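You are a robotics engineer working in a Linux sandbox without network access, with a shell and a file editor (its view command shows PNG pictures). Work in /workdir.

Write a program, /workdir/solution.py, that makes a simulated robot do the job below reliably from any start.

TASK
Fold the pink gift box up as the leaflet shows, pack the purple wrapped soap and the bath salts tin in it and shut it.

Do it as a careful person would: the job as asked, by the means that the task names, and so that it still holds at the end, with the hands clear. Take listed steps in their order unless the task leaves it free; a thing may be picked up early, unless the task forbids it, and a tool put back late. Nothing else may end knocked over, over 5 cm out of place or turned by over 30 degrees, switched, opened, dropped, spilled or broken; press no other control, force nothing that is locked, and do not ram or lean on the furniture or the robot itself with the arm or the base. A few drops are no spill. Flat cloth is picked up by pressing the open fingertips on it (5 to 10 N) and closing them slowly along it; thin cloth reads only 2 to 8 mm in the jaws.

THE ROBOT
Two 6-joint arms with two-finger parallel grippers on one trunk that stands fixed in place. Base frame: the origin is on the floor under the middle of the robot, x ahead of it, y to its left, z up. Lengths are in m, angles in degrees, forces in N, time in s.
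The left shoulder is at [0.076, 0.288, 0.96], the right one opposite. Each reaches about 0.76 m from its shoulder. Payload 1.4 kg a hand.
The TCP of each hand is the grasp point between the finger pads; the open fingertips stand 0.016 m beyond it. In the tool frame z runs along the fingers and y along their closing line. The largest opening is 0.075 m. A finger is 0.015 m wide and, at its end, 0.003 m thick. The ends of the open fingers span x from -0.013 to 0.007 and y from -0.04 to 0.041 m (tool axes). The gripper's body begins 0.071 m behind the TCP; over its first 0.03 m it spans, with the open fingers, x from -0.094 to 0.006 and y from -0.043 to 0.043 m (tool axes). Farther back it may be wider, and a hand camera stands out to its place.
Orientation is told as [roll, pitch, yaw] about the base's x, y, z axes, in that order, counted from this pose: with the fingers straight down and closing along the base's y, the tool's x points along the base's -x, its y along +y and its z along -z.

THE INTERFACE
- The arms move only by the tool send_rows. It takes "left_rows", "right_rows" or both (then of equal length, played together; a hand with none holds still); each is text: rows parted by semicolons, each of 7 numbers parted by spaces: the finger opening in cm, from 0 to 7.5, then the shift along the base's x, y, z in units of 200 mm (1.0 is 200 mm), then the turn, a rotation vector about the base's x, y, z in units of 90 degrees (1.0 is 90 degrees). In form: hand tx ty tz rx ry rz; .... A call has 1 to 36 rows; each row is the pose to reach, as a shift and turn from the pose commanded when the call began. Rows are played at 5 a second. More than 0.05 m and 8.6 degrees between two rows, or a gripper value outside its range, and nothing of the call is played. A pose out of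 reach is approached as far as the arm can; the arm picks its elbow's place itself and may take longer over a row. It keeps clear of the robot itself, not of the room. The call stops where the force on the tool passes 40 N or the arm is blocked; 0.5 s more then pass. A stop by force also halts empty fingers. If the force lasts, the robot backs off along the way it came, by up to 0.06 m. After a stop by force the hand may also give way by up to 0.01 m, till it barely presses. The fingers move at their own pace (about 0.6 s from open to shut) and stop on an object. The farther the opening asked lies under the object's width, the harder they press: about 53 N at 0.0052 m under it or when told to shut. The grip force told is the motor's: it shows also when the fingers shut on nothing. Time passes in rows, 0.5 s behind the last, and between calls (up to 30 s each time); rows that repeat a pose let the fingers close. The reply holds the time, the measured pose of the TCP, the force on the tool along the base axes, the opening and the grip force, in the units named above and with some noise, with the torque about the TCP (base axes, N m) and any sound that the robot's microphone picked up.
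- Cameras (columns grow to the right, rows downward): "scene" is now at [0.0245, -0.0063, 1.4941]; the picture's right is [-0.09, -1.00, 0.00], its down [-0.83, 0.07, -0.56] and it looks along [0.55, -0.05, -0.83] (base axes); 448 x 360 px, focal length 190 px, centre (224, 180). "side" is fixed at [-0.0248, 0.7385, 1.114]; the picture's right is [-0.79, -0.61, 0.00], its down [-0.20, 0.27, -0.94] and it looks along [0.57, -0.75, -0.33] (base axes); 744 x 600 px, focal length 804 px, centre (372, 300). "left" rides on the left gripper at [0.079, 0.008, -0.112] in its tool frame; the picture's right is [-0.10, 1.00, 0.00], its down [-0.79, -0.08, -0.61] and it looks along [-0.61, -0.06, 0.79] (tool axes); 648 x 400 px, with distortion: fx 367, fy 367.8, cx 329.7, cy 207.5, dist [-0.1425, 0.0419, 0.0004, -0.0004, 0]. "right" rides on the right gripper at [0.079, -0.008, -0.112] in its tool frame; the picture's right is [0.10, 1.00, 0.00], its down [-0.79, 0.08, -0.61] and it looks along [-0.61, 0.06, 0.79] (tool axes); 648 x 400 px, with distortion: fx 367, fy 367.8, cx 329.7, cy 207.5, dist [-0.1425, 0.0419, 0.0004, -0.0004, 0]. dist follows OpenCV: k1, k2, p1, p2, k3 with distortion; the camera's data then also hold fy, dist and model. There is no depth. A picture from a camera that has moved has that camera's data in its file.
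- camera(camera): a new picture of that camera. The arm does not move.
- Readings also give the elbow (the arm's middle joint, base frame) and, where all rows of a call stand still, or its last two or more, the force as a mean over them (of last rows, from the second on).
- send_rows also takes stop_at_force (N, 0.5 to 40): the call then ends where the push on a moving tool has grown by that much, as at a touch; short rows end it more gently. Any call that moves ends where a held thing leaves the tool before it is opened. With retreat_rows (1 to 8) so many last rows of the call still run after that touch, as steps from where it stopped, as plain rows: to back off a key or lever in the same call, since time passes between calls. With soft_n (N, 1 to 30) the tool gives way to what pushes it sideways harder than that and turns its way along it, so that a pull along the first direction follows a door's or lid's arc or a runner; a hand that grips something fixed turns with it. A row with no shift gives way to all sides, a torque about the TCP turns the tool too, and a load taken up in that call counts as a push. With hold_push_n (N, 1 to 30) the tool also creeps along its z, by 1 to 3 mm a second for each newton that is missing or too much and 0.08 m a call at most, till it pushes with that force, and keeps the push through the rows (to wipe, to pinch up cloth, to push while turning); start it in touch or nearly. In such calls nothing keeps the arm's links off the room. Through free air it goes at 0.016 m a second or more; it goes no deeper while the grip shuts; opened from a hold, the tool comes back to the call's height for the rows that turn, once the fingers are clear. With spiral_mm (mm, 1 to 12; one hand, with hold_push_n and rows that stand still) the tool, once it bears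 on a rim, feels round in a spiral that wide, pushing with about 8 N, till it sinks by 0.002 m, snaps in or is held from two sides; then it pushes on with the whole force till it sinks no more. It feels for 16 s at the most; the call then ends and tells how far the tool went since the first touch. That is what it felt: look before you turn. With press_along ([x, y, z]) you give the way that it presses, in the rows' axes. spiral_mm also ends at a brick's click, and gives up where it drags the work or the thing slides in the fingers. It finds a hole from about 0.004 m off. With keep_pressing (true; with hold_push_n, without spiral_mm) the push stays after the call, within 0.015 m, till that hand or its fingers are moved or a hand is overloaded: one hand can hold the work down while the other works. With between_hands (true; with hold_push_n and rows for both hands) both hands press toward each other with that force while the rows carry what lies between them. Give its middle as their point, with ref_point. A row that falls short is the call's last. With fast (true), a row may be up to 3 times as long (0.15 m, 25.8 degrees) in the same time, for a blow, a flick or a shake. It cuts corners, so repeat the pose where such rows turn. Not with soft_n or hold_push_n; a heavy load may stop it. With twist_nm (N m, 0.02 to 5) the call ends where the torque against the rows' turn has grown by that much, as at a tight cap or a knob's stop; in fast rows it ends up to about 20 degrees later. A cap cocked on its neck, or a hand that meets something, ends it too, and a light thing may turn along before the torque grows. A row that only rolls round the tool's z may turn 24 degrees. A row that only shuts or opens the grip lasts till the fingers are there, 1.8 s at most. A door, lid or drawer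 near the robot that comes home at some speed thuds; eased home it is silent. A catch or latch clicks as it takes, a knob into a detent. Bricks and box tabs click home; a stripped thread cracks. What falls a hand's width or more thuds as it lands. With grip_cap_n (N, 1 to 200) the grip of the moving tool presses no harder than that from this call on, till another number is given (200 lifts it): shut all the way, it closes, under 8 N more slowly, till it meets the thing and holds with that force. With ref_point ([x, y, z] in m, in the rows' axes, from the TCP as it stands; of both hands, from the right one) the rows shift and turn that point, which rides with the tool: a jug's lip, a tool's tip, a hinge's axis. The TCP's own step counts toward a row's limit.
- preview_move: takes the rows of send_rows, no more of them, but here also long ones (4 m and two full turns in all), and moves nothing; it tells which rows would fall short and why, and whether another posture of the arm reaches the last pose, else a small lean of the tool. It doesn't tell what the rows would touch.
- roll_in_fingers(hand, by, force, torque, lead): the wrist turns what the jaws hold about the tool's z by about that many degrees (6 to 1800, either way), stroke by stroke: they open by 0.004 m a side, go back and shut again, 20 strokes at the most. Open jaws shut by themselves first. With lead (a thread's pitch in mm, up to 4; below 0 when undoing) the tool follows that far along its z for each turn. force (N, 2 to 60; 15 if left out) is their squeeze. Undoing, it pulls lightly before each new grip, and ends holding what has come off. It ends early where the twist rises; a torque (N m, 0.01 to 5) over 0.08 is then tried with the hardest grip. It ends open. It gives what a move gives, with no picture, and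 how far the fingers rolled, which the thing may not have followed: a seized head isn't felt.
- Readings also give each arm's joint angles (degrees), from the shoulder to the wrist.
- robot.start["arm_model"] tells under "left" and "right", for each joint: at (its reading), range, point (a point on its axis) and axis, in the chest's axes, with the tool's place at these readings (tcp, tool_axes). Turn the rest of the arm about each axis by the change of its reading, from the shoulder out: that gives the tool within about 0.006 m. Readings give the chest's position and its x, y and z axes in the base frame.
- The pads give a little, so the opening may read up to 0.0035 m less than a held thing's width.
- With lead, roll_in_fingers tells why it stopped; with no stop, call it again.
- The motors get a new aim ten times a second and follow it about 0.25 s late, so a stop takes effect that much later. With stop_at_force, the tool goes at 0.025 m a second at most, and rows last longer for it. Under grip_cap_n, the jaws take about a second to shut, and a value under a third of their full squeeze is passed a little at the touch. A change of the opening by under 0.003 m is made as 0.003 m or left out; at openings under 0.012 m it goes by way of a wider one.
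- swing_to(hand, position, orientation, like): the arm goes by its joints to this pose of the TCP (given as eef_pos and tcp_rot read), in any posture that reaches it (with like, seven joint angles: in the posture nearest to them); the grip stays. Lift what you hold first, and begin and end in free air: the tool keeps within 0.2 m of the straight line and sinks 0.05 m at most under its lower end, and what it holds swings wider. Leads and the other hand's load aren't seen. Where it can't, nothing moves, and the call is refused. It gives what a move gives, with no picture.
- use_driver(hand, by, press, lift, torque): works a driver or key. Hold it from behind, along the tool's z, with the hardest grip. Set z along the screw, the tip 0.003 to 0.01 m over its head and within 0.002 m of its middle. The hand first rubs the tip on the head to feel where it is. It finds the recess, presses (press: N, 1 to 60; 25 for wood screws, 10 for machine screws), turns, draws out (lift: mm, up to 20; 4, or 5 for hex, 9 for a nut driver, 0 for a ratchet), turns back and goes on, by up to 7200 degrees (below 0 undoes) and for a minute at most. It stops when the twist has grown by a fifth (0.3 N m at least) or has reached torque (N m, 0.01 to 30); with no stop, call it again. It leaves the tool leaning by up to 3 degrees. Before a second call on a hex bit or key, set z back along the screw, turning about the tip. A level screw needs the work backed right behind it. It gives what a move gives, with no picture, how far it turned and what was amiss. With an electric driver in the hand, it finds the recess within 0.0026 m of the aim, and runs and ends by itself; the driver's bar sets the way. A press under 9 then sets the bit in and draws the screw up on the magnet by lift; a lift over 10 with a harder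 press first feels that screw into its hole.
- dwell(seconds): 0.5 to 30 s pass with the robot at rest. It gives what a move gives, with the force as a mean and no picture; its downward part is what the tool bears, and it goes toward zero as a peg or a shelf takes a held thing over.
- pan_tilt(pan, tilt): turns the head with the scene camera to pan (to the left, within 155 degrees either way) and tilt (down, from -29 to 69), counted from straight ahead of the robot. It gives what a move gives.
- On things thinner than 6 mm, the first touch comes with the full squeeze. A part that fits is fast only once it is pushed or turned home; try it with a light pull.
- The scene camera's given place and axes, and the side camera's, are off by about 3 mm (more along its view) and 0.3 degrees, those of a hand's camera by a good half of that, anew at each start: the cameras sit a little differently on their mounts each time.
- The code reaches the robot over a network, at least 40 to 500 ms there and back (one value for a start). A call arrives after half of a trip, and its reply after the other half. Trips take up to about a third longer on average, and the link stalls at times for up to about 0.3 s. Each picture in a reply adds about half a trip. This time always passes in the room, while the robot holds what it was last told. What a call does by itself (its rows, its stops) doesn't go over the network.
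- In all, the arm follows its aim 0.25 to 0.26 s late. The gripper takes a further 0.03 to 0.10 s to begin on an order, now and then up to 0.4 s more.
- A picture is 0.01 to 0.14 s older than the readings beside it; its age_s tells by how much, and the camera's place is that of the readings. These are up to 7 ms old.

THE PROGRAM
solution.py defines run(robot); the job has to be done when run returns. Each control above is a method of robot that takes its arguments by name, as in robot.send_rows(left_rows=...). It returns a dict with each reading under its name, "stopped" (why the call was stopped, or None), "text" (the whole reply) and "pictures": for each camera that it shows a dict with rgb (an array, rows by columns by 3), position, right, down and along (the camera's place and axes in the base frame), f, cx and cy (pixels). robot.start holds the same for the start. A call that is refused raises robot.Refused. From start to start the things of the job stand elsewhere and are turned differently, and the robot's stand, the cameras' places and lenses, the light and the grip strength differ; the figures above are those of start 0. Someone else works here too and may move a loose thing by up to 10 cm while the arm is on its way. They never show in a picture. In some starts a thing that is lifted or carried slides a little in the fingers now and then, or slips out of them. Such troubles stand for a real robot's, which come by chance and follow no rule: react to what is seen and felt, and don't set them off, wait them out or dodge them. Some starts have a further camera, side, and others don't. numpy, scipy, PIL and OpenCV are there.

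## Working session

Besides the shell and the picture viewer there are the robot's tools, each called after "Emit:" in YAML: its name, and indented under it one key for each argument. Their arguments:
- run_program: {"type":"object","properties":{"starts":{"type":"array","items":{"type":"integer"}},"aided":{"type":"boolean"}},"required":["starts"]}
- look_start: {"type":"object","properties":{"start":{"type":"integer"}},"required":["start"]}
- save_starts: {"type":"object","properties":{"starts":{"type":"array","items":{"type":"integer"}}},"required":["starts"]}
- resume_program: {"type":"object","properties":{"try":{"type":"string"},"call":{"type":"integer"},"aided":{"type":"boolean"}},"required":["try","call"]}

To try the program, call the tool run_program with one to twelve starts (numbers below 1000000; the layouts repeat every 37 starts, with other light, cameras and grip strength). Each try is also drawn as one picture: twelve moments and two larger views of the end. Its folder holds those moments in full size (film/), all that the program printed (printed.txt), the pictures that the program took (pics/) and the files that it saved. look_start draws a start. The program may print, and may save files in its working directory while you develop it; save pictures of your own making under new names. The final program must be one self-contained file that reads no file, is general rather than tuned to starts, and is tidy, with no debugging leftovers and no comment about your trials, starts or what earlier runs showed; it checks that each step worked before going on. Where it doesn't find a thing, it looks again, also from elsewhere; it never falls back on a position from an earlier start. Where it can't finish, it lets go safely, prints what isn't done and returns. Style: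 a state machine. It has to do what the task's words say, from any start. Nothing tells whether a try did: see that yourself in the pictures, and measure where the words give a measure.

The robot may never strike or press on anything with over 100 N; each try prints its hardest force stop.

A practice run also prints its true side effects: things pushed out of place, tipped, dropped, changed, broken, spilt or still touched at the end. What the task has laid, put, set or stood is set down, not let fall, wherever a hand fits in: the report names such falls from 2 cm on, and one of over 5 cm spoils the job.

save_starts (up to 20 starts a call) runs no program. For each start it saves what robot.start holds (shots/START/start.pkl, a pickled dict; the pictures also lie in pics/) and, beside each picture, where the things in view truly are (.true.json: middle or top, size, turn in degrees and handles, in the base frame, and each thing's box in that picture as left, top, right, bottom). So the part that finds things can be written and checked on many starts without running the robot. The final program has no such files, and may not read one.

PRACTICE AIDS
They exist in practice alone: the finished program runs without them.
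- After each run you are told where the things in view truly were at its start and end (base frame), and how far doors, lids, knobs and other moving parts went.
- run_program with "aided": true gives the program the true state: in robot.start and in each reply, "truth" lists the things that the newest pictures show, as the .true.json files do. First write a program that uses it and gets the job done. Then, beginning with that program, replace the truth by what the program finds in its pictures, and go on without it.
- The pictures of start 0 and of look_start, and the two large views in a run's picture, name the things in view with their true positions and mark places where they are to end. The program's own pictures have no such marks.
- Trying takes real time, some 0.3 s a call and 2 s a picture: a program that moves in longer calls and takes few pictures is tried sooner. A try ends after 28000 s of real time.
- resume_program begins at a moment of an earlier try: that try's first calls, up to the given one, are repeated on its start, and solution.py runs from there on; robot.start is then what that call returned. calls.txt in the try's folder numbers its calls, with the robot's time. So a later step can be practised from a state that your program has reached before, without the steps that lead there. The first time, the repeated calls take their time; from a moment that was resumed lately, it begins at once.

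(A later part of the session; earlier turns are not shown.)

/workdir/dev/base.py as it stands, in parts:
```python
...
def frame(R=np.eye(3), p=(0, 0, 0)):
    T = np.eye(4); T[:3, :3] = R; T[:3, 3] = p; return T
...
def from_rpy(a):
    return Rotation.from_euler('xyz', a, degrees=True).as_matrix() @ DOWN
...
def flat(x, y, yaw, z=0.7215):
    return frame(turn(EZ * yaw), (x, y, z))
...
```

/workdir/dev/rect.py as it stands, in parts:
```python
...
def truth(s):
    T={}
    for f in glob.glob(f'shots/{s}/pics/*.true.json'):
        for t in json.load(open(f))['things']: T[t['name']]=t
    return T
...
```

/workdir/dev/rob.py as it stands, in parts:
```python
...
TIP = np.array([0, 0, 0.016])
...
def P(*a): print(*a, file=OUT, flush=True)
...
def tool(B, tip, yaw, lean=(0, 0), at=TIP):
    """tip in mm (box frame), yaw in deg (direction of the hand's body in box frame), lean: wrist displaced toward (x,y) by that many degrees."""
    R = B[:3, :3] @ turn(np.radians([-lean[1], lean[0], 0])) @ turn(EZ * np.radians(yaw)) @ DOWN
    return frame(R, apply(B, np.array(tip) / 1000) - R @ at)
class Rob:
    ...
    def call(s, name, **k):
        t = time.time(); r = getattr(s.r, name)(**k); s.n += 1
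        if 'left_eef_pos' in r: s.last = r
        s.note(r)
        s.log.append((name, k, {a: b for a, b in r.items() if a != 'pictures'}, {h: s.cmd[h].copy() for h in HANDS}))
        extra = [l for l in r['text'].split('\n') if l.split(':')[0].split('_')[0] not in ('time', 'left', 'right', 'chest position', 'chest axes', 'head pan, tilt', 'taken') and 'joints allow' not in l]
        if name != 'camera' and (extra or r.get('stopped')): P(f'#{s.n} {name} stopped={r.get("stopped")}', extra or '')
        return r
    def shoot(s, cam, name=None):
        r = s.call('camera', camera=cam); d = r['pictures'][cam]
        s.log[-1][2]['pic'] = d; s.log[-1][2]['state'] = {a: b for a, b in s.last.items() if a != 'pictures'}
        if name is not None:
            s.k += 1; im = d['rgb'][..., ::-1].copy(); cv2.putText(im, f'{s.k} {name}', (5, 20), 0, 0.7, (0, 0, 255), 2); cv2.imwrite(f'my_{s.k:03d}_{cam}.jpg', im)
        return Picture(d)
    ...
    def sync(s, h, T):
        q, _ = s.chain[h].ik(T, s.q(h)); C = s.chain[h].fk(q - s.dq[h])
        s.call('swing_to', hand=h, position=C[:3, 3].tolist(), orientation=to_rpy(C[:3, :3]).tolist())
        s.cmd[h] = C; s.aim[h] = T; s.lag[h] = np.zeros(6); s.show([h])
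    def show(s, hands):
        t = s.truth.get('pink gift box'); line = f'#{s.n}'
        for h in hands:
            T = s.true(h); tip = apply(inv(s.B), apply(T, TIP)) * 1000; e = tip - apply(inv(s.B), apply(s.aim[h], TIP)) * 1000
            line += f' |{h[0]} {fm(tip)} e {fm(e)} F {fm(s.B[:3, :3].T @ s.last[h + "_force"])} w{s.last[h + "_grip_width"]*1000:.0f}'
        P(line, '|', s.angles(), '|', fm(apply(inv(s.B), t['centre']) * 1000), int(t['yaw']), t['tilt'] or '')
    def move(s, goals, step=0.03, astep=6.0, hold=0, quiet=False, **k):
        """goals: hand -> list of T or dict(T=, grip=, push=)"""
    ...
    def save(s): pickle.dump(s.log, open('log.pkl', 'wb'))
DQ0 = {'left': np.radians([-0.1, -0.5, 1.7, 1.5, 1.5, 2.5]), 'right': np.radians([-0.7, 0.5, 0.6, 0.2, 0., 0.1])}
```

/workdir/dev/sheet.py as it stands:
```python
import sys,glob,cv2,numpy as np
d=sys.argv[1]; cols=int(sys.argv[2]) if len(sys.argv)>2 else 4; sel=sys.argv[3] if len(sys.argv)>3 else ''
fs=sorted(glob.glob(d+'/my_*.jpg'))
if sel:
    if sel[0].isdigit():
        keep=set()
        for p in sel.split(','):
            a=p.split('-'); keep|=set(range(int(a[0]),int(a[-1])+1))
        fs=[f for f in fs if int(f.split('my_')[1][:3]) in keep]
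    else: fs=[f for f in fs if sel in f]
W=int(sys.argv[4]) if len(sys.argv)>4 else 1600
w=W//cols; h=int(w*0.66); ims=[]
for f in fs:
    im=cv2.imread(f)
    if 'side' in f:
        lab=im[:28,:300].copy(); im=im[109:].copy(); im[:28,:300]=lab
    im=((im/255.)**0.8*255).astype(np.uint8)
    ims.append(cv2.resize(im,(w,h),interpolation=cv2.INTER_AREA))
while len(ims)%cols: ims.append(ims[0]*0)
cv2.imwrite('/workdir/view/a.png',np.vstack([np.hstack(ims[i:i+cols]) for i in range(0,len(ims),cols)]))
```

Emit:
run_program:
  starts: [0]
  aided: true

```text
start 0: the program ran to its end; ended at 80 s after 81 calls; force stops 0; side effects: wj gift back is still touched; picture: runs/006_start0/film.png
truly, at the start (base frame, m): pink gift box middle [0.462, 0.098, 0.721], turned -14.0 degrees; purple wrapped soap middle [0.556, -0.25, 0.734], turned -80.0 degrees; pink gift box inside top [0.463, 0.1, 0.723], turned -14.0 degrees; bath salts tin middle [0.47, -0.258, 0.734], turned -84.0 degrees; pink gift box left side middle [0.358, 0.124, 0.721], turned to -0.0 degrees (shut 90.0, open 0.0); pink gift box left front ear middle [0.335, 0.029, 0.721], turned to -0.0 degrees (shut 90.0, open 0.0); pink gift box front wall middle [0.439, 0.004, 0.721], turned to -0.0 degrees (shut 90.0, open 0.0); pink gift box left back ear middle [0.381, 0.218, 0.721], turned to 0.0 degrees (shut 90.0, open 0.0); pink gift box wall top middle [0.432, -0.024, 0.721], turned to -0.0 degrees (shut 90.0, open 0.0); pink gift box inner wall middle [0.426, -0.052, 0.721], turned to -0.0 degrees (shut 90.0, open 0.0); pink gift box back wall middle [0.485, 0.193, 0.721], turned to -0.0 degrees (shut 90.0, open 0.0); pink gift box right side middle [0.566, 0.073, 0.721],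 turned to -0.0 degrees (shut 90.0, open 0.0); pink gift box right front ear middle [0.543, -0.021, 0.721], turned to -0.0 degrees (shut 90.0, open 0.0); pink gift box left lid wing middle [0.414, 0.308, 0.721], turned to 0.0 degrees (shut 90.0, open 0.0); pink gift box lid middle [0.507, 0.282, 0.721], turned to 0.0 degrees (shut 90.0, open 0.0); pink gift box right back ear middle [0.589, 0.167, 0.721], turned to 0.0 degrees (shut 90.0, open 0.0)
truly, at the end (base frame, m): pink gift box middle [0.462, 0.098, 0.721], turned -13.0 degrees; purple wrapped soap middle [0.556, -0.25, 0.734], turned -80.0 degrees; pink gift box inside top [0.463, 0.1, 0.723], turned -13.0 degrees; bath salts tin middle [0.47, -0.258, 0.734], turned -84.0 degrees; pink gift box back wall middle [0.485, 0.193, 0.721], turned to -0.0 degrees (shut 90.0, open 0.0); pink gift box left side middle [0.358, 0.123, 0.721], turned to 0.0 degrees (shut 90.0, open 0.0); pink gift box lid middle [0.506, 0.282, 0.722], turned to 0.1 degrees (shut 90.0, open 0.0); pink gift box left front ear middle [0.336, 0.029, 0.722], turned to 0.0 degrees (shut 90.0, open 0.0); pink gift box right back ear middle [0.589, 0.168, 0.722], turned to 0.0 degrees (shut 90.0, open 0.0); pink gift box left back ear middle [0.381, 0.217, 0.722], turned to 0.0 degrees (shut 90.0, open 0.0); pink gift box right lid wing middle [0.601, 0.263, 0.722], turned to 0.0 degrees (shut 90.0, open 0.0); pink gift box left lid wing middle [0.414, 0.308, 0.722], turned to 0.0 degrees (shut 90.0, open 0.0); pink gift box right side middle [0.567, 0.073, 0.721], turned to 0.0 degrees (shut 90.0, open 0.0); pink gift box lid flap middle [0.527, 0.367, 0.722], turned to -0.0 degrees (shut 90.0, open 0.0); pink gift box front wall middle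 [0.44, 0.004, 0.721], turned to -0.0 degrees (shut 90.0, open 0.0); pink gift box wall top middle [0.433, -0.024, 0.721], turned to 0.0 degrees (shut 90.0, open 0.0)
truly, parts that move: pink gift box left side turns from 90 (shut) to 0 (open) degrees: -0 at the start, -0 to -0 on the way, 0 at the end; pink gift box left front ear turns from 90 (shut) to 0 (open) degrees: -0 at the start, -0 to -0 on the way, 0 at the end; pink gift box front wall turns from 90 (shut) to 0 (open) degrees: -0 at the start, -0 to -0 on the way, -0 at the end; pink gift box left back ear turns from 90 (shut) to 0 (open) degrees: 0 at the start, 0 to 0 on the way, 0 at the end; pink gift box wall top turns from 90 (shut) to 0 (open) degrees: -0 at the start, -0 to -0 on the way, 0 at the end; pink gift box inner wall turns from 90 (shut) to 0 (open) degrees: -0 at the start, -0 to -0 on the way, -0 at the end; pink gift box back wall turns from 90 (shut) to 0 (open) degrees: -0 at the start, -0 to -0 on the way, -0 at the end; pink gift box right side turns from 90 (shut) to 0 (open) degrees: -0 at the start, -0 to -0 on the way, 0 at the end
```

```bash
cd /workdir; d=$(ls -d runs/* | tail -1); cat $d/out.txt; python3 dev/sheet.py $d 4
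```

```text
#1 |l -31,102,124 e -1,2,4 F -5,-1,0 w75 |  | 0,0,-1 -14 
#2 |r -55,-372,161 e 1,0,-1 F 3,-1,0 w75 |  | 0,0,-1 -14 
#6 |l -9,111,-3 e 1,1,-5 F 5,0,16 w0 |  | 0,0,-1 -14 
closed30
#7 send_rows stopped=None ['right hand out of reach, approached as far as the arm can: row 13 (row 13: the arm would meet the other arm; short by 0.013 m and 2.0 degrees)']
#9 |r -142,-31,-3 e -1,-1,-3 F 0,-3,3 w0 |  | 0,0,-1 -14 
#10 |r -131,-31,-3 e 3,-1,-2 F -4,-3,3 w0 |  | 0,0,-1 -14 
#13 |r -129,-30,-1 e 4,0,0 F -3,3,1 w0 |  | 0,0,-1 -13 
#14 |r -128,-30,1 e 5,0,-2 F -2,7,-2 w0 |  | 0,0,-1 -13 
#15 |r -121,-32,5 e 12,-2,0 F 0,-2,0 w0 |  | 0,0,-1 -13 
#16 |r -120,-32,8 e 13,-2,0 F 0,0,-2 w0 |  | 0,0,-1 -13 
#17 |r -119,-32,12 e 13,-2,-1 F 0,0,-1 w0 |  | 0,0,-1 -13 
#18 |r -116,-32,22 e 12,-2,0 F 0,1,-2 w0 |  | 0,0,-1 -13 
#20 send_rows stopped=None ['right hand out of reach, approached as far as the arm can: row 5 (row 5: the arm would meet the other arm; short by 0.004 m and 0.0 degrees)']
#20 |r -149,-33,34 e 0,0,0 F 1,0,-1 w0 |  | 0,0,-1 -13 
closed50
#22 send_rows stopped=None ['right hand out of reach, approached as far as the arm can: row 1 (row 1: the arm would meet the other arm; short by 0.01 m and 5.0 degrees)']
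#23 send_rows stopped=None ["right hand out of reach, approached as far as the arm can: row 7 (row 7: the arm would meet the robot's body; short by 0.005 m and 3.0 degrees)"]
#24 send_rows stopped=None ["right hand out of reach, approached as far as the arm can: row 1 (row 1: the arm would meet the robot's body; short by 0.014 m and 1.0 degrees)"]
#24 |r -146,-28,18 e 0,0,0 F 1,-3,1 w0 |  | 0,0,-1 -13 
#25 send_rows stopped=None ["right hand out of reach, approached as far as the arm can: row 1 (row 1: the arm would meet the robot's body; short by 0.007 m and 1.0 degrees)"]
#25 |r -146,-28,18 e 0,0,0 F 1,-3,0 w0 |  | 0,0,-1 -13 
#28 send_rows stopped=None ["right hand out of reach, approached as far as the arm can: row 1 (row 1: the arm would meet the robot's body; short by 0.007 m and 1.0 degrees)"]
#28 |r -146,-28,18 e 0,0,0 F 1,-3,1 w0 |  | 0,0,-1 -13 
#29 send_rows stopped=None ["right hand out of reach, approached as far as the arm can: row 1 (row 1: the arm would meet the robot's body; short by 0.007 m and 1.0 degrees)"]
#29 |r -146,-28,17 e 0,0,0 F 1,-3,0 w0 |  | 0,0,-1 -13 
#30 send_rows stopped=None ["right hand out of reach, approached as far as the arm can: row 1 (row 1: the arm would meet the robot's body; short by 0.007 m and 1.0 degrees)"]
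#30 |r -146,-28,17 e 0,0,0 F 0,-3,1 w0 |  | 0,0,-1 -13 
#31 send_rows stopped=None ["right hand out of reach, approached as far as the arm can: row 1 (row 1: the arm would meet the robot's body; short by 0.007 m and 1.0 degrees)"]
#31 |r -146,-27,17 e 0,0,0 F 1,-3,1 w0 |  | 0,0,-1 -13 
#32 send_rows stopped=None ["right hand out of reach, approached as far as the arm can: row 1 (row 1: the arm would meet the robot's body; short by 0.007 m and 1.0 degrees)"]
#32 |r -146,-27,17 e 0,0,0 F 1,-3,1 w0 |  | 0,0,-1 -13 
#33 send_rows stopped=None ["right hand out of reach, approached as far as the arm can: row 1 (row 1: the arm would meet the robot's body; short by 0.007 m and 1.0 degrees)"]
#33 |r -146,-27,17 e 0,0,0 F 1,-3,1 w0 |  | 0,0,-1 -13 
#35 send_rows stopped=None ["right hand out of reach, approached as far as the arm can: row 1 (row 1: the arm would meet the robot's body; short by 0.008 m and 6.0 degrees)"]
#35 |r -146,-27,17 e 0,0,0 F 1,-2,1 w0 |  | 0,0,-1 -13 
open10
#37 send_rows stopped=None ['right hand out of reach, approached as far as the arm can: row 4 (row 4: the arm would meet the other arm; short by 0.011 m and 6.0 degrees)']
#39 |r -117,-28,9 e -1,2,5 F -1,-1,0 w50 |  | 0,0,-1 -13 
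#40 |r -94,-31,10 e 15,-1,6 F -2,-7,1 w50 |  | 0,0,-1 -13 
#43 |r -91,-28,12 e 17,2,8 F -1,-3,1 w50 |  | 0,0,-1 -13 
#44 |r -91,-28,15 e 18,2,8 F -1,-1,0 w50 |  | 0,0,-1 -13 
#45 |r -89,-24,24 e 20,6,15 F 3,8,-1 w50 |  | 0,0,-1 -13 
#46 |r -89,-25,26 e 19,5,13 F -1,0,-2 w50 |  | 0,0,-1 -13 
#47 |r -88,-25,29 e 19,5,12 F 0,0,-1 w50 |  | 0,0,-1 -13 
#48 |r -86,-26,37 e 18,4,12 F 1,0,0 w50 |  | 0,0,-1 -13 
#50 send_rows stopped=None ['right hand out of reach, approached as far as the arm can: row 4 (row 4: the arm would meet the other arm; short by 0.013 m and 0.0 degrees)']
#50 |r -123,-26,38 e 0,0,0 F 2,7,-1 w50 |  | 0,0,-1 -13 
open35
#52 send_rows stopped=None ['right hand out of reach, approached as far as the arm can: row 1 (row 1: the arm would meet the other arm; short by 0.012 m and 6.0 degrees)']
#53 send_rows stopped=None ['right hand out of reach, approached as far as the arm can: row 1 (row 1: the arm would meet the other arm; short by 0.002 m and 5.0 degrees)']
#54 |r -126,-28,32 e -3,-1,-6 F -1,-5,0 w50 |  | 0,0,-1 -13 
#55 |r -110,-32,13 e 3,-2,-1 F -1,0,0 w50 |  | 0,0,-1 -13 
#58 |r -109,-32,13 e 4,-2,-1 F -2,1,1 w50 |  | 0,0,-1 -13 
#59 |r -108,-33,18 e 5,-3,2 F 0,2,-1 w50 |  | 0,0,-1 -13 
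#60 |r -105,-31,28 e 8,-1,9 F 0,6,-2 w50 |  | 0,0,-1 -13 
#61 |r -102,-30,32 e 10,0,10 F 0,6,-2 w50 |  | 0,0,-1 -13 
#62 |r -101,-31,36 e 10,-1,9 F 0,0,-2 w50 |  | 0,0,-1 -13 
#63 |r -97,-29,47 e 11,1,11 F -1,-1,-1 w50 |  | 0,0,-1 -13 
#65 send_rows stopped=None ['right hand out of reach, approached as far as the arm can: row 4 (row 4: the arm would meet the other arm; short by 0.01 m and 1.0 degrees)']
#65 |r -130,-30,46 e 0,0,0 F 0,1,-2 w50 |  | 0,0,-1 -13 
open55
#67 send_rows stopped=None ['right hand out of reach, approached as far as the arm can: row 1 (row 1: the arm would meet the other arm; short by 0.012 m and 5.0 degrees)']
#68 send_rows stopped=None ["right hand out of reach, approached as far as the arm can: row 6 (row 6: the arm would meet the robot's body; short by 0.003 m and 2.0 degrees)"]
#69 send_rows stopped=None ["right hand out of reach, approached as far as the arm can: row 1 (row 1: the arm would meet the robot's body; short by 0.015 m and 1.0 degrees)"]
#69 |r -132,-27,29 e 0,0,0 F 1,-3,1 w40 |  | 0,0,-1 -13 
#70 send_rows stopped=None ["right hand out of reach, approached as far as the arm can: row 1 (row 1: the arm would meet the robot's body; short by 0.006 m and 1.0 degrees)"]
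#70 |r -132,-27,29 e 0,0,0 F 0,-2,1 w40 |  | 0,0,-1 -13 
#73 send_rows stopped=None ["right hand out of reach, approached as far as the arm can: row 1 (row 1: the arm would meet the robot's body; short by 0.005 m and 1.0 degrees)"]
#73 |r -132,-27,29 e 0,0,0 F 0,-1,2 w40 |  | 0,0,-1 -13 
#74 send_rows stopped=None ["right hand out of reach, approached as far as the arm can: row 1 (row 1: the arm would meet the robot's body; short by 0.006 m and 1.0 degrees)"]
#74 |r -133,-27,29 e 0,0,0 F 0,-2,0 w40 |  | 0,0,-1 -13 
#75 send_rows stopped=None ["right hand out of reach, approached as far as the arm can: row 1 (row 1: the arm would meet the robot's body; short by 0.007 m and 2.0 degrees)"]
#75 |r -133,-27,29 e 0,0,0 F 0,-2,1 w40 |  | 0,0,-1 -13 
#76 send_rows stopped=None ["right hand out of reach, approached as far as the arm can: row 1 (row 1: the arm would meet the robot's body; short by 0.007 m and 2.0 degrees)"]
#76 |r -133,-27,29 e 0,0,0 F 1,-2,0 w40 |  | 0,0,-1 -13 
#77 send_rows stopped=None ["right hand out of reach, approached as far as the arm can: row 1 (row 1: the arm would meet the robot's body; short by 0.007 m and 2.0 degrees)"]
#77 |r -133,-27,29 e 0,0,0 F 0,-1,2 w40 |  | 0,0,-1 -13 
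#78 send_rows stopped=None ["right hand out of reach, approached as far as the arm can: row 1 (row 1: the arm would meet the robot's body; short by 0.006 m and 1.0 degrees)"]
#78 |r -133,-27,29 e 0,0,0 F 1,-1,2 w40 |  | 0,0,-1 -13 
#80 send_rows stopped=None ["right hand out of reach, approached as far as the arm can: row 1 (row 1: the arm would meet the robot's body; short by 0.006 m and 3.0 degrees)"]
#80 |r -133,-27,29 e 0,0,0 F 0,-3,1 w40 |  | 0,0,-1 -13 
```

View /workdir/view/a.png

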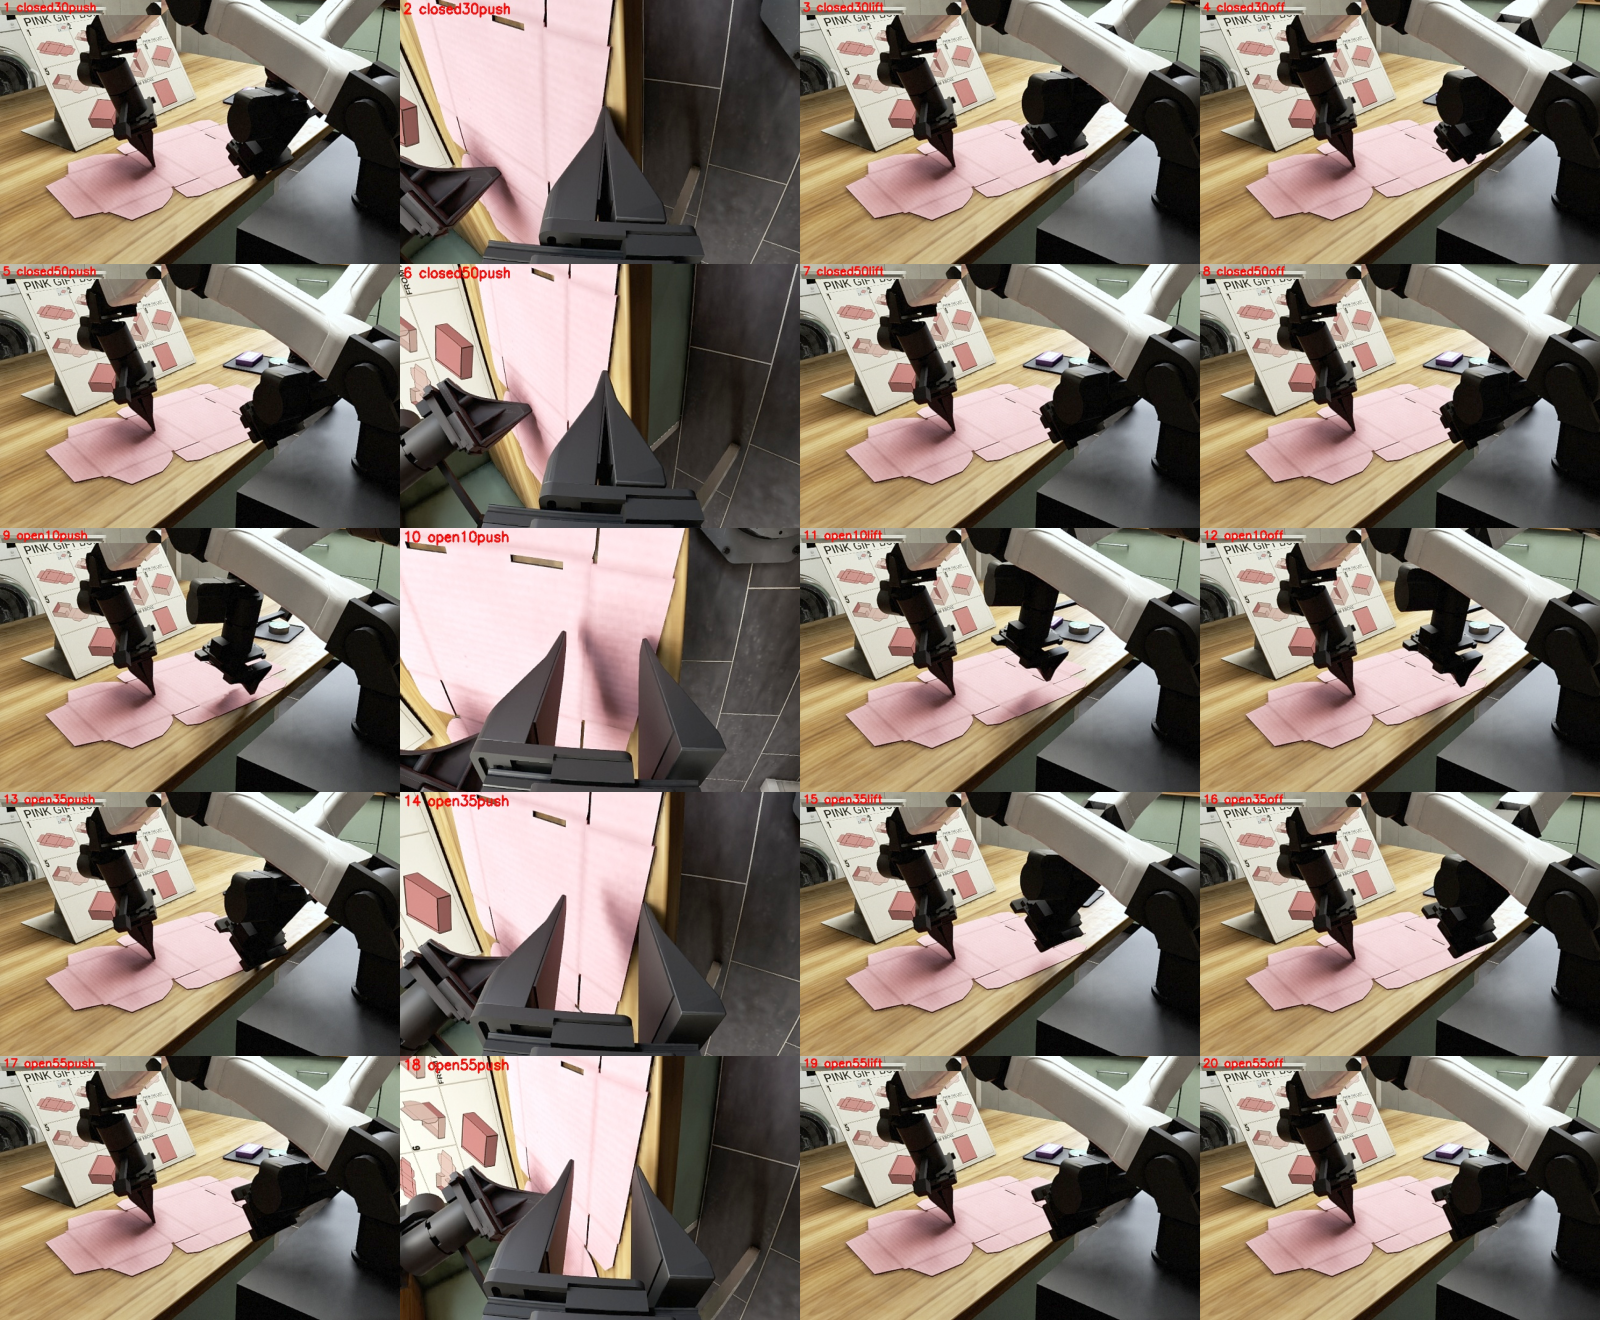

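```bash
cd /workdir; cat > dev/e4.py <<'EOF'
def run(robot):
    b = Rob(robot, DQ0); B = b.B = flat(0.4622, 0.098, np.radians(-13.6))
    L = lambda *g, **k: b.move({'left': list(g)}, **k)
    R = lambda *g, **k: b.move({'right': list(g)}, **k)
    F = lambda *f: B[:3, :3] @ np.array(f, float)
    b.sync('left', tool(B, (0, 30, 120), 0, (0, 15)))
    b.sync('right', frame(from_rpy([0, 0, 0]), (0.38, -0.15, 0.85)))
    b.shoot('scene')
    L(dict(T=tool(B, (0, 20, 15), 0, (0, 20)), grip=0.0), quiet=True)
    L(tool(B, (0, 20, 1.5), 0, (0, 20)), step=0.005, quiet=True)
    L(dict(push=F(0, 0, -15)))
    for name, w, lean, f in (('open5', 0.05, 5, 4), ('open30', 0.05, 30, 4), ('open55', 0.04, 55, 4), ('open65', 0.04, 65, 4), ('closed50', 0, 50, 4), ('open5', 0.05, 5, 7)):
        P(name)
        at = TIP + [0, -w / 2, 0]
        t = lambda y, z, x=0: tool(B, (x, y, z), 0, (0, -lean), at)
        R(dict(T=t(-188, 60), grip=w), t(-188, 12), quiet=True)
        R(t(-186, -0.5), step=0.005, quiet=True)
        R(dict(push=F(0, 0, -2)))
        R(t(-179, -0.5), dict(push=F(0, f, -2)), step=0.003)
        b.shoot('right', name + 'push')
        for a in (0, 4, 10, 20):
            R(dict(T=t(-129 - 49 * np.cos(np.radians(a)), -0.5 + 49 * np.sin(np.radians(a))), push=F(0, f, 0)), step=0.002)
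        b.shoot('right', name + 'lift')
        R(dict(T=t(-195, 25), push=F(0, 0, 0)), t(-195, 60), step=0.01)
        if b.truth['inner wall']['now'] + b.truth['front wall']['now'] + b.truth['wall top']['now'] > 3:
            R(dict(T=tool(B, (0, -165, 60), 0), grip=0), tool(B, (0, -165, 0), 0), dict(push=F(0, 0, -3)), dict(T=tool(B, (0, -165, 60), 0), push=F(0, 0, 0)), step=0.01)
    b.save()
EOF
cat dev/base.py dev/armmodel.py dev/rob.py dev/e4.py > solution.py
```

```text
(no output)
```

Emit:
run_program:
  starts: [0]
  aided: true

```text
start 0: the program ran to its end; ended at 87 s after 72 calls; force stops 0; side effects: wj gift is still touched; picture: runs/007_start0/film.png
truly, at the start (base frame, m): pink gift box middle [0.462, 0.098, 0.721], turned -14.0 degrees; purple wrapped soap middle [0.556, -0.25, 0.734], turned -80.0 degrees; pink gift box inside top [0.463, 0.1, 0.723], turned -14.0 degrees; bath salts tin middle [0.47, -0.258, 0.734], turned -84.0 degrees; pink gift box left side middle [0.358, 0.124, 0.721], turned to -0.0 degrees (shut 90.0, open 0.0); pink gift box left front ear middle [0.335, 0.029, 0.721], turned to -0.0 degrees (shut 90.0, open 0.0); pink gift box front wall middle [0.439, 0.004, 0.721], turned to -0.0 degrees (shut 90.0, open 0.0); pink gift box left back ear middle [0.381, 0.218, 0.721], turned to 0.0 degrees (shut 90.0, open 0.0); pink gift box wall top middle [0.432, -0.024, 0.721], turned to -0.0 degrees (shut 90.0, open 0.0); pink gift box inner wall middle [0.426, -0.052, 0.721], turned to -0.0 degrees (shut 90.0, open 0.0); pink gift box back wall middle [0.485, 0.193, 0.721], turned to -0.0 degrees (shut 90.0, open 0.0); pink gift box right side middle [0.566, 0.073, 0.721], turned to -0.0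 degrees (shut 90.0, open 0.0); pink gift box right front ear middle [0.543, -0.021, 0.721], turned to -0.0 degrees (shut 90.0, open 0.0); pink gift box left lid wing middle [0.414, 0.308, 0.721], turned to 0.0 degrees (shut 90.0, open 0.0); pink gift box lid middle [0.507, 0.282, 0.721], turned to 0.0 degrees (shut 90.0, open 0.0); pink gift box right back ear middle [0.589, 0.167, 0.721], turned to 0.0 degrees (shut 90.0, open 0.0)
truly, at the end (base frame, m): pink gift box middle [0.463, 0.1, 0.721], turned -14.0 degrees; purple wrapped soap middle [0.556, -0.25, 0.734], turned -80.0 degrees; pink gift box inside top [0.463, 0.102, 0.723], turned -14.0 degrees; bath salts tin middle [0.47, -0.258, 0.734], turned -84.0 degrees; pink gift box back wall middle [0.485, 0.195, 0.721], turned to 0.0 degrees (shut 90.0, open 0.0); pink gift box inner wall middle [0.426, -0.05, 0.722], turned to 0.4 degrees (shut 90.0, open 0.0); pink gift box wall top middle [0.433, -0.023, 0.722], turned to 0.2 degrees (shut 90.0, open 0.0); pink gift box right side middle [0.567, 0.075, 0.722], turned to 0.0 degrees (shut 90.0, open 0.0); pink gift box front wall middle [0.44, 0.005, 0.721], turned to -0.0 degrees (shut 90.0, open 0.0); pink gift box right back ear middle [0.589, 0.169, 0.722], turned to 0.0 degrees (shut 90.0, open 0.0); pink gift box left side middle [0.358, 0.125, 0.722], turned to 0.0 degrees (shut 90.0, open 0.0); pink gift box left back ear middle [0.381, 0.219, 0.722], turned to 0.0 degrees (shut 90.0, open 0.0); pink gift box left front ear middle [0.336, 0.03, 0.722], turned to 0.0 degrees (shut 90.0, open 0.0); pink gift box right front ear middle [0.544, -0.02, 0.722], turned to 0.0 degrees (shut 90.0, open 0.0); pink gift box lid middle [0.507, 0.284, 0.722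], turned to -0.0 degrees (shut 90.0, open 0.0); pink gift box right lid wing middle [0.601, 0.264, 0.722], turned to 0.0 degrees (shut 90.0, open 0.0)
truly, parts that move: pink gift box left side turns from 90 (shut) to 0 (open) degrees: -0 at the start, -0 to -0 on the way, 0 at the end; pink gift box left front ear turns from 90 (shut) to 0 (open) degrees: -0 at the start, -0 to -0 on the way, 0 at the end; pink gift box front wall turns from 90 (shut) to 0 (open) degrees: -0 at the start, -0 to 7.1 on the way, -0 at the end; pink gift box left back ear turns from 90 (shut) to 0 (open) degrees: 0 at the start, 0 to 0 on the way, 0 at the end; pink gift box wall top turns from 90 (shut) to 0 (open) degrees: -0 at the start, -0 to 6.1 on the way, 0.2 at the end; pink gift box inner wall turns from 90 (shut) to 0 (open) degrees: -0 at the start, -0 to 5.4 on the way, 0.4 at the end; pink gift box back wall turns from 90 (shut) to 0 (open) degrees: -0 at the start, -0 to -0 on the way, 0 at the end; pink gift box right side turns from 90 (shut) to 0 (open) degrees: -0 at the start, -0 to -0 on the way, 0 at the end
```

```bash
cd /workdir; d=$(ls -d runs/* | tail -1); cut -c1-200 $d/out.txt; python3 dev/sheet.py $d 4
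```

```text
#1 |l -3,30,121 e -3,0,1 F -7,0,-1 w75 |  | 0,0,-1 -14 
#2 |r -18,-260,118 e 3,1,6 F 1,1,1 w75 |  | 0,0,-1 -14 
#6 |l -1,22,-3 e -1,2,-5 F 0,0,16 w0 |  | 0,0,-1 -14 
open5
#9 |r 1,-161,-3 e 1,0,-4 F 1,0,1 w50 |  | 0,0,-1 -14 
#10 |r -3,-155,-4 e -3,-1,-5 F -4,-7,1 w50 |  | 0,0,-1 -14 
#12 |r -2,-155,-2 e -2,-2,-4 F -1,-5,0 w50 |  | 0,0,-1 -14 
#13 |r -2,-155,1 e -2,-2,-4 F 0,-3,-2 w50 |  | 0,1,-1 -14 
#14 |r -2,-154,9 e -2,-2,-1 F 1,-3,-1 w50 | fw=4 | 0,1,-1 -14 
#15 |r -2,-153,16 e -2,-3,-2 F -2,-6,-2 w50 | fw=6 iw=4 wt=4 | 0,1,-1 -14 
#17 |r -1,-171,62 e -1,-1,0 F -1,-1,-1 w50 |  | 0,1,-1 -14 
open30
#20 |r -2,-166,7 e -2,-2,-5 F 1,-1,2 w50 |  | 0,1,-1 -14 
#21 |r -1,-158,8 e -1,-1,-4 F -2,-5,1 w50 |  | 0,1,-1 -14 
#23 |r -1,-158,9 e -1,-2,-3 F -3,-6,0 w50 |  | 0,1,-1 -14 
#24 |r -1,-158,11 e -1,-2,-4 F 3,-3,-2 w50 |  | 0,1,-1 -14 
#25 |r 0,-157,18 e 0,-2,-3 F 1,-3,-1 w50 | fw=4 | 0,1,-1 -14 
#26 |r 0,-156,25 e 0,-3,-3 F -1,-4,-2 w50 | fw=6 iw=3 wt=4 | 0,1,-1 -14 
#28 |r 0,-173,72 e 0,0,0 F -1,0,-1 w50 |  | 0,1,-1 -14 
open55
#31 |r -1,-175,13 e -1,0,-3 F 2,-1,0 w40 |  | 0,1,-1 -14 
#32 |r 1,-169,13 e 1,-1,-3 F -1,-5,2 w40 |  | 0,1,-1 -14 
#34 |r 1,-168,13 e 1,-2,-3 F -1,-5,1 w40 |  | 0,1,-1 -14 
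#35 |r -2,-163,19 e -2,4,0 F 0,1,-1 w40 |  | 0,1,-1 -14 
#36 |r -1,-158,29 e -1,8,5 F 1,0,-2 w40 |  | 0,1,-1 -14 
#37 |r 1,-156,38 e 1,8,5 F 2,0,0 w40 |  | 0,1,-1 -14 
#39 |r -1,-184,76 e -1,0,-1 F 2,1,-2 w40 |  | 0,1,-1 -14 
open65
#42 |r 0,-177,14 e 0,0,-3 F -1,-2,4 w40 |  | 0,1,-1 -14 
#43 |r 1,-171,15 e 1,-1,-3 F -2,-6,2 w40 |  | 0,1,-1 -14 
#45 |r 2,-171,15 e 2,-2,-3 F -2,-7,3 w40 |  | 0,1,-1 -14 
#46 |r 1,-171,18 e 1,-2,-3 F 2,-4,-4 w40 |  | 0,1,-1 -14 
#47 |r 1,-171,23 e 1,-2,-4 F 3,-5,-3 w40 |  | 0,1,-1 -14 
#48 |r -3,-162,34 e -3,5,0 F 0,0,-1 w40 |  | 0,1,-1 -14 
#50 |r -1,-187,77 e -1,-1,-1 F 1,1,-2 w40 |  | 0,1,-1 -14 
closed50
#53 |r 0,-188,-5 e 0,-2,-4 F 0,-2,3 w0 |  | 0,1,-1 -14 
#54 |r 0,-181,-5 e 0,-2,-4 F 0,-7,4 w0 |  | 0,1,-1 -14 
#56 |r 0,-181,-4 e 0,-3,-3 F -3,-6,1 w0 |  | 0,1,-1 -14 
#57 |r 0,-180,-1 e 0,-2,-4 F 2,-4,-2 w0 |  | 0,1,-1 -14 
#58 |r -2,-169,12 e -2,9,4 F 2,0,-2 w0 |  | 0,1,-1 -14 
#59 |r -1,-167,21 e -1,8,5 F 1,0,-1 w0 |  | 0,1,-1 -14 
#61 |r -3,-195,61 e -3,0,1 F 2,2,-2 w0 |  | 0,1,-1 -14 
open5
#64 |r 2,-161,-2 e 2,0,-4 F -2,-2,2 w50 |  | 0,1,-1 -14 
#65 |r -1,-153,-3 e -1,1,-4 F -5,-10,2 w51 |  | 0,1,-1 -14 
#67 |r -1,-153,0 e -1,1,-2 F -3,-10,1 w51 |  | -1,2,-1 -14 
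#68 |r 0,-152,1 e 0,1,-4 F -1,-7,-1 w51 |  | -1,2,-1 -14 
#69 |r 0,-151,9 e 0,1,-1 F 1,-5,0 w51 | fw=5 iw=3 wt=3 | -1,2,-1 -14 
#70 |r 0,-149,18 e 0,1,0 F 0,-7,-1 w51 | fw=7 iw=5 wt=6 | -1,2,-1 -14 
#72 |r -1,-172,62 e -1,-2,-1 F -1,-2,-1 w50 |  | 0,2,-1 -14 
```

View /workdir/view/a.png

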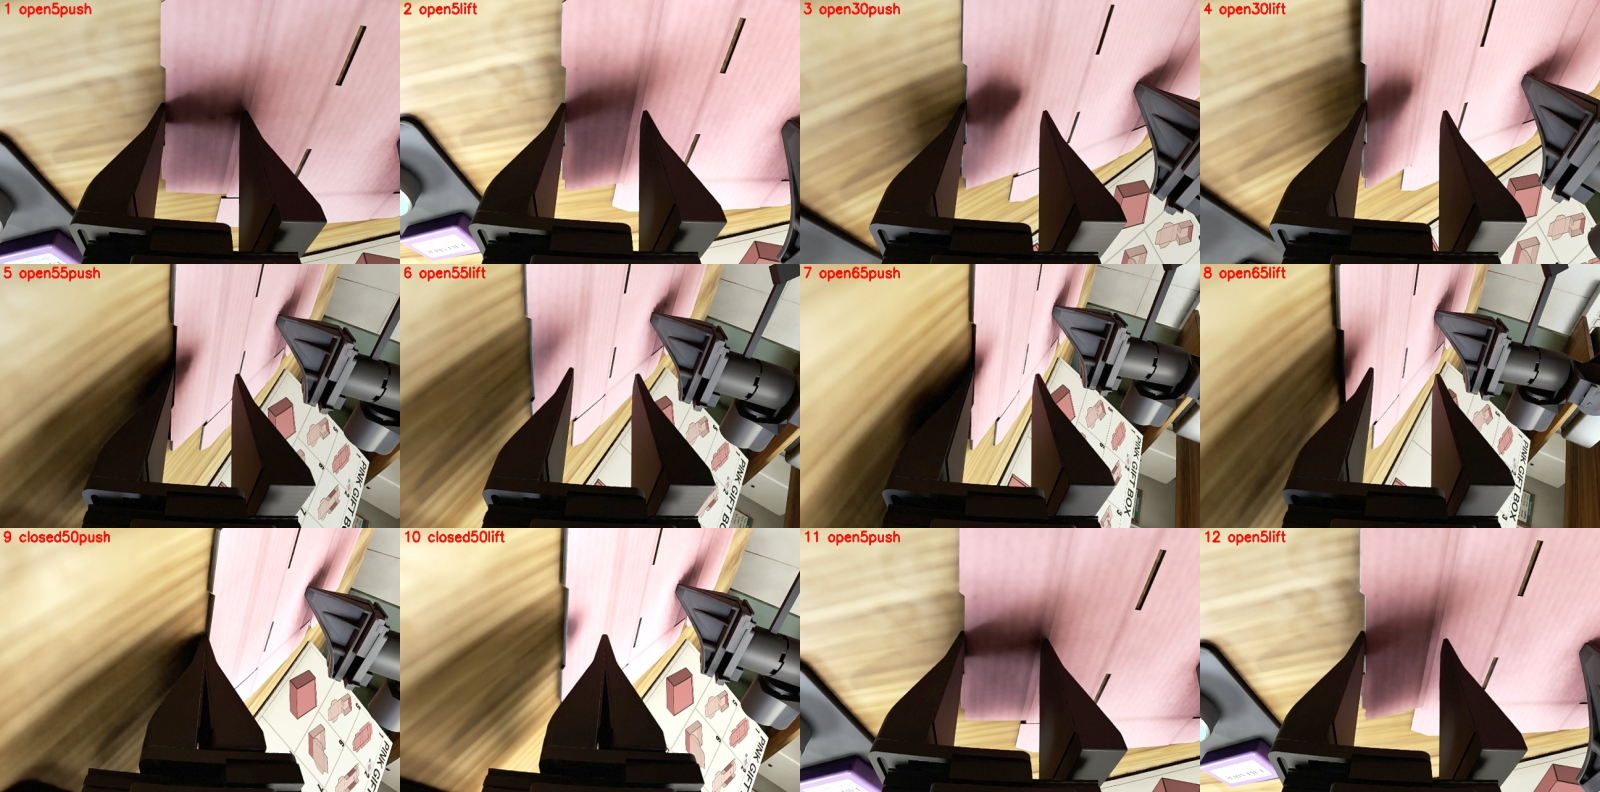

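```bash
cd /workdir; cat > dev/e5.py <<'EOF'
def run(robot):
    b = Rob(robot, DQ0); B = b.B = flat(0.4622, 0.098, np.radians(-13.6))
    L = lambda *g, **k: b.move({'left': list(g)}, **k)
    R = lambda *g, **k: b.move({'right': list(g)}, **k)
    F = lambda *f: B[:3, :3] @ np.array(f, float)
    b.sync('left', tool(B, (-110, 60, 120), -60, (0, 0)))
    b.sync('right', frame(from_rpy([0, 0, 20]), (0.36, -0.15, 0.85)))
    b.shoot('side')
    R(dict(T=tool(B, (0, -95, 15), 20, (0, -25)), grip=0.0), quiet=True)
    R(tool(B, (0, -95, 1.5), 20, (0, -25)), step=0.005, quiet=True)
    R(dict(push=F(0, 0, -15)))
    w = 0.06; at = TIP + [0, -w / 2, 0]
    t = lambda x, z, y=40: tool(B, (x, y, z), -90, (-8, 8), at)
    L(dict(T=t(-141, 60), grip=w), t(-141, 12), quiet=True)
    L(t(-140, -0.5), step=0.005, quiet=True)
    L(dict(push=F(0, 0, -2)), t(-134, -0.5), dict(push=F(4, 0, -1)), step=0.003)
    b.shoot('side', 'push')
    arc = lambda a, r=51, d=2: t(-81.5 - r * np.cos(np.radians(a)), -d + r * np.sin(np.radians(a)))
    for a in (0, 10, 20, 30, 40):
        L(dict(T=arc(a), push=F(4 * np.cos(np.radians(a)), 0, 0)), step=0.003)
    b.shoot('side', 'lift')
    L(dict(T=arc(55, 45), push=F(0, 0, 0)), step=0.003)
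    L(t(-104, 25), step=0.003)
    for x in (-85, -73, -60, -45, -30):
        L(t(x, 25 if x < -50 else 15), step=0.004, hold=3)
        b.shoot('side', f'x{x}')
        L(t(-145, 10), step=0.01); b.call('dwell', seconds=3); b.show(['left'])
        b.shoot('side', f'free')
        L(t(-125, 8), t(-105, 22), step=0.005, quiet=True)
    L(t(-145, 10), step=0.01)
    for i in range(2): b.call('dwell', seconds=20); b.show(['left'])
    b.save()
EOF
cat dev/base.py dev/armmodel.py dev/rob.py dev/e5.py > solution.py
```

```text
(no output)
```

Emit:
run_program:
  starts: [0]
  aided: true

```text
start 0: the program ran to its end; ended at 132 s after 51 calls; force stops 0; side effects: wj gift front is still touched; picture: runs/008_start0/film.png
truly, at the start (base frame, m): pink gift box middle [0.462, 0.098, 0.721], turned -14.0 degrees; purple wrapped soap middle [0.556, -0.25, 0.734], turned -80.0 degrees; pink gift box inside top [0.463, 0.1, 0.723], turned -14.0 degrees; bath salts tin middle [0.47, -0.258, 0.734], turned -84.0 degrees; pink gift box left side middle [0.358, 0.124, 0.721], turned to -0.0 degrees (shut 90.0, open 0.0); pink gift box left front ear middle [0.335, 0.029, 0.721], turned to -0.0 degrees (shut 90.0, open 0.0); pink gift box front wall middle [0.439, 0.004, 0.721], turned to -0.0 degrees (shut 90.0, open 0.0); pink gift box left back ear middle [0.381, 0.218, 0.721], turned to 0.0 degrees (shut 90.0, open 0.0); pink gift box wall top middle [0.432, -0.024, 0.721], turned to -0.0 degrees (shut 90.0, open 0.0); pink gift box inner wall middle [0.426, -0.052, 0.721], turned to -0.0 degrees (shut 90.0, open 0.0); pink gift box back wall middle [0.485, 0.193, 0.721], turned to -0.0 degrees (shut 90.0, open 0.0); pink gift box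 right side middle [0.566, 0.073, 0.721], turned to -0.0 degrees (shut 90.0, open 0.0); pink gift box right front ear middle [0.543, -0.021, 0.721], turned to -0.0 degrees (shut 90.0, open 0.0); pink gift box left lid wing middle [0.414, 0.308, 0.721], turned to 0.0 degrees (shut 90.0, open 0.0); pink gift box lid middle [0.507, 0.282, 0.721], turned to 0.0 degrees (shut 90.0, open 0.0); pink gift box right back ear middle [0.589, 0.167, 0.721], turned to 0.0 degrees (shut 90.0, open 0.0)
truly, at the end (base frame, m): pink gift box middle [0.462, 0.098, 0.722], turned -14.0 degrees; purple wrapped soap middle [0.556, -0.25, 0.734], turned -80.0 degrees; pink gift box inside top [0.462, 0.1, 0.723], turned -14.0 degrees; bath salts tin middle [0.47, -0.258, 0.734], turned -84.0 degrees; pink gift box front wall middle [0.439, 0.004, 0.721], turned to -0.0 degrees (shut 90.0, open 0.0); pink gift box wall top middle [0.432, -0.024, 0.721], turned to 0.1 degrees (shut 90.0, open 0.0); pink gift box left side middle [0.358, 0.124, 0.722], turned to 0.0 degrees (shut 90.0, open 0.0); pink gift box inner wall middle [0.426, -0.052, 0.722], turned to -0.0 degrees (shut 90.0, open 0.0); pink gift box left back ear middle [0.381, 0.218, 0.722], turned to 0.0 degrees (shut 90.0, open 0.0); pink gift box right front ear middle [0.543, -0.021, 0.721], turned to 0.0 degrees (shut 90.0, open 0.0); pink gift box left front ear middle [0.335, 0.029, 0.722], turned to 0.0 degrees (shut 90.0, open 0.0); pink gift box back wall middle [0.485, 0.193, 0.722], turned to -0.0 degrees (shut 90.0, open 0.0); pink gift box right side middle [0.566, 0.073, 0.722], turned to 0.0 degrees (shut 90.0, open 0.0); pink gift box left lid wing middle [0.414, 0.308, 0.722], turned to -0.0 degrees (shut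 90.0, open 0.0); pink gift box lid middle [0.507, 0.282, 0.722], turned to 0.0 degrees (shut 90.0, open 0.0); pink gift box right back ear middle [0.589, 0.167, 0.722], turned to -0.0 degrees (shut 90.0, open 0.0)
truly, parts that move: pink gift box left side turns from 90 (shut) to 0 (open) degrees: -0 at the start, -0 to -0 on the way, 0 at the end; pink gift box left front ear turns from 90 (shut) to 0 (open) degrees: -0 at the start, -0 to -0 on the way, 0 at the end; pink gift box front wall turns from 90 (shut) to 0 (open) degrees: -0 at the start, -0 to -0 on the way, -0 at the end; pink gift box left back ear turns from 90 (shut) to 0 (open) degrees: 0 at the start, 0 to 0 on the way, 0 at the end; pink gift box wall top turns from 90 (shut) to 0 (open) degrees: -0 at the start, -0 to 0.1 on the way, 0.1 at the end; pink gift box inner wall turns from 90 (shut) to 0 (open) degrees: -0 at the start, -0 to -0 on the way, -0 at the end; pink gift box back wall turns from 90 (shut) to 0 (open) degrees: -0 at the start, -0 to -0 on the way, -0 at the end; pink gift box right side turns from 90 (shut) to 0 (open) degrees: -0 at the start, -0 to -0 on the way, 0 at the end
```

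```bash
cd /workdir; d=$(ls -d runs/* | tail -1); cut -c1-200 $d/out.txt; python3 dev/sheet.py $d 4
```

```text
#1 |l -108,58,125 e 2,-2,5 F 1,-1,1 w75 |  | 0,0,-1 -14 
#2 |r -37,-263,118 e 4,2,5 F 0,-3,1 w75 |  | 0,0,-1 -14 
#6 |r 0,-97,-5 e 0,-2,-7 F 1,0,12 w0 |  | 0,0,0 -14 
#9 |l -75,34,14 e 29,-6,10 F -3,0,2 w60 |  | 0,0,0 -14 
#11 |l -69,33,14 e 34,-7,12 F -2,0,1 w60 |  | 0,0,0 -14 
#12 |l -65,34,25 e 37,-7,14 F 0,0,-2 w60 |  | 0,0,0 -14 
#13 |l -65,34,32 e 35,-7,12 F 0,-1,-2 w60 |  | 0,0,0 -14 
#14 |l -65,34,39 e 31,-6,11 F -1,0,-2 w60 |  | 0,0,0 -14 
#15 |l -63,35,45 e 28,-5,10 F 0,0,-2 w60 |  | 0,0,0 -14 
#17 |l -78,39,38 e -1,-1,-1 F -2,0,1 w60 |  | 0,0,0 -14 
#18 |l -75,40,28 e -1,0,-1 F -2,0,1 w60 |  | 0,0,0 -14 
#19 |l -57,40,27 e -2,0,-2 F -2,0,0 w60 |  | 0,0,0 -14 
#21 |l -115,41,14 e 0,1,0 F 3,-1,-1 w60 |  | 0,0,0 -14 
#22 |l -115,41,14 e 0,1,0 F 2,1,-2 w60 |  | 0,0,0 -14 
#25 |l -45,40,28 e -1,-1,-2 F -2,0,1 w60 |  | 0,0,0 -14 
#27 |l -115,41,14 e 0,1,0 F 3,0,0 w60 |  | 0,0,0 -14 
#28 |l -115,41,14 e 0,1,0 F 2,0,-2 w60 |  | 0,0,0 -14 
#31 |l -31,40,28 e -1,0,-1 F -3,1,0 w60 |  | 0,0,0 -14 
#33 |l -115,41,14 e 0,1,0 F 3,-1,-2 w60 |  | 0,0,0 -14 
#34 |l -115,41,14 e 0,1,0 F 3,1,-2 w60 |  | 0,0,0 -14 
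#37 |l -16,40,18 e -1,0,-1 F -3,0,0 w60 |  | 0,0,0 -14 
#39 |l -115,40,14 e 1,0,0 F 3,0,-1 w60 |  | 0,0,0 -14 
#40 |l -115,40,14 e 0,0,0 F 2,0,-1 w60 |  | 0,0,0 -14 
#43 |l -1,40,18 e -1,0,-1 F -3,-1,1 w60 |  | 0,0,0 -14 
#45 |l -115,41,15 e 0,1,0 F 2,0,-1 w60 |  | 0,0,0 -14 
#46 |l -115,41,14 e 0,1,0 F 4,0,-1 w60 |  | 0,0,0 -14 
#49 |l -115,41,14 e 0,1,0 F 2,0,0 w60 |  | 0,0,0 -14 
#50 |l -116,41,14 e 0,1,0 F 3,0,-1 w60 |  | 0,0,0 -14 
#51 |l -116,41,14 e -1,0,0 F 1,0,-1 w60 |  | 0,0,0 -14 
```

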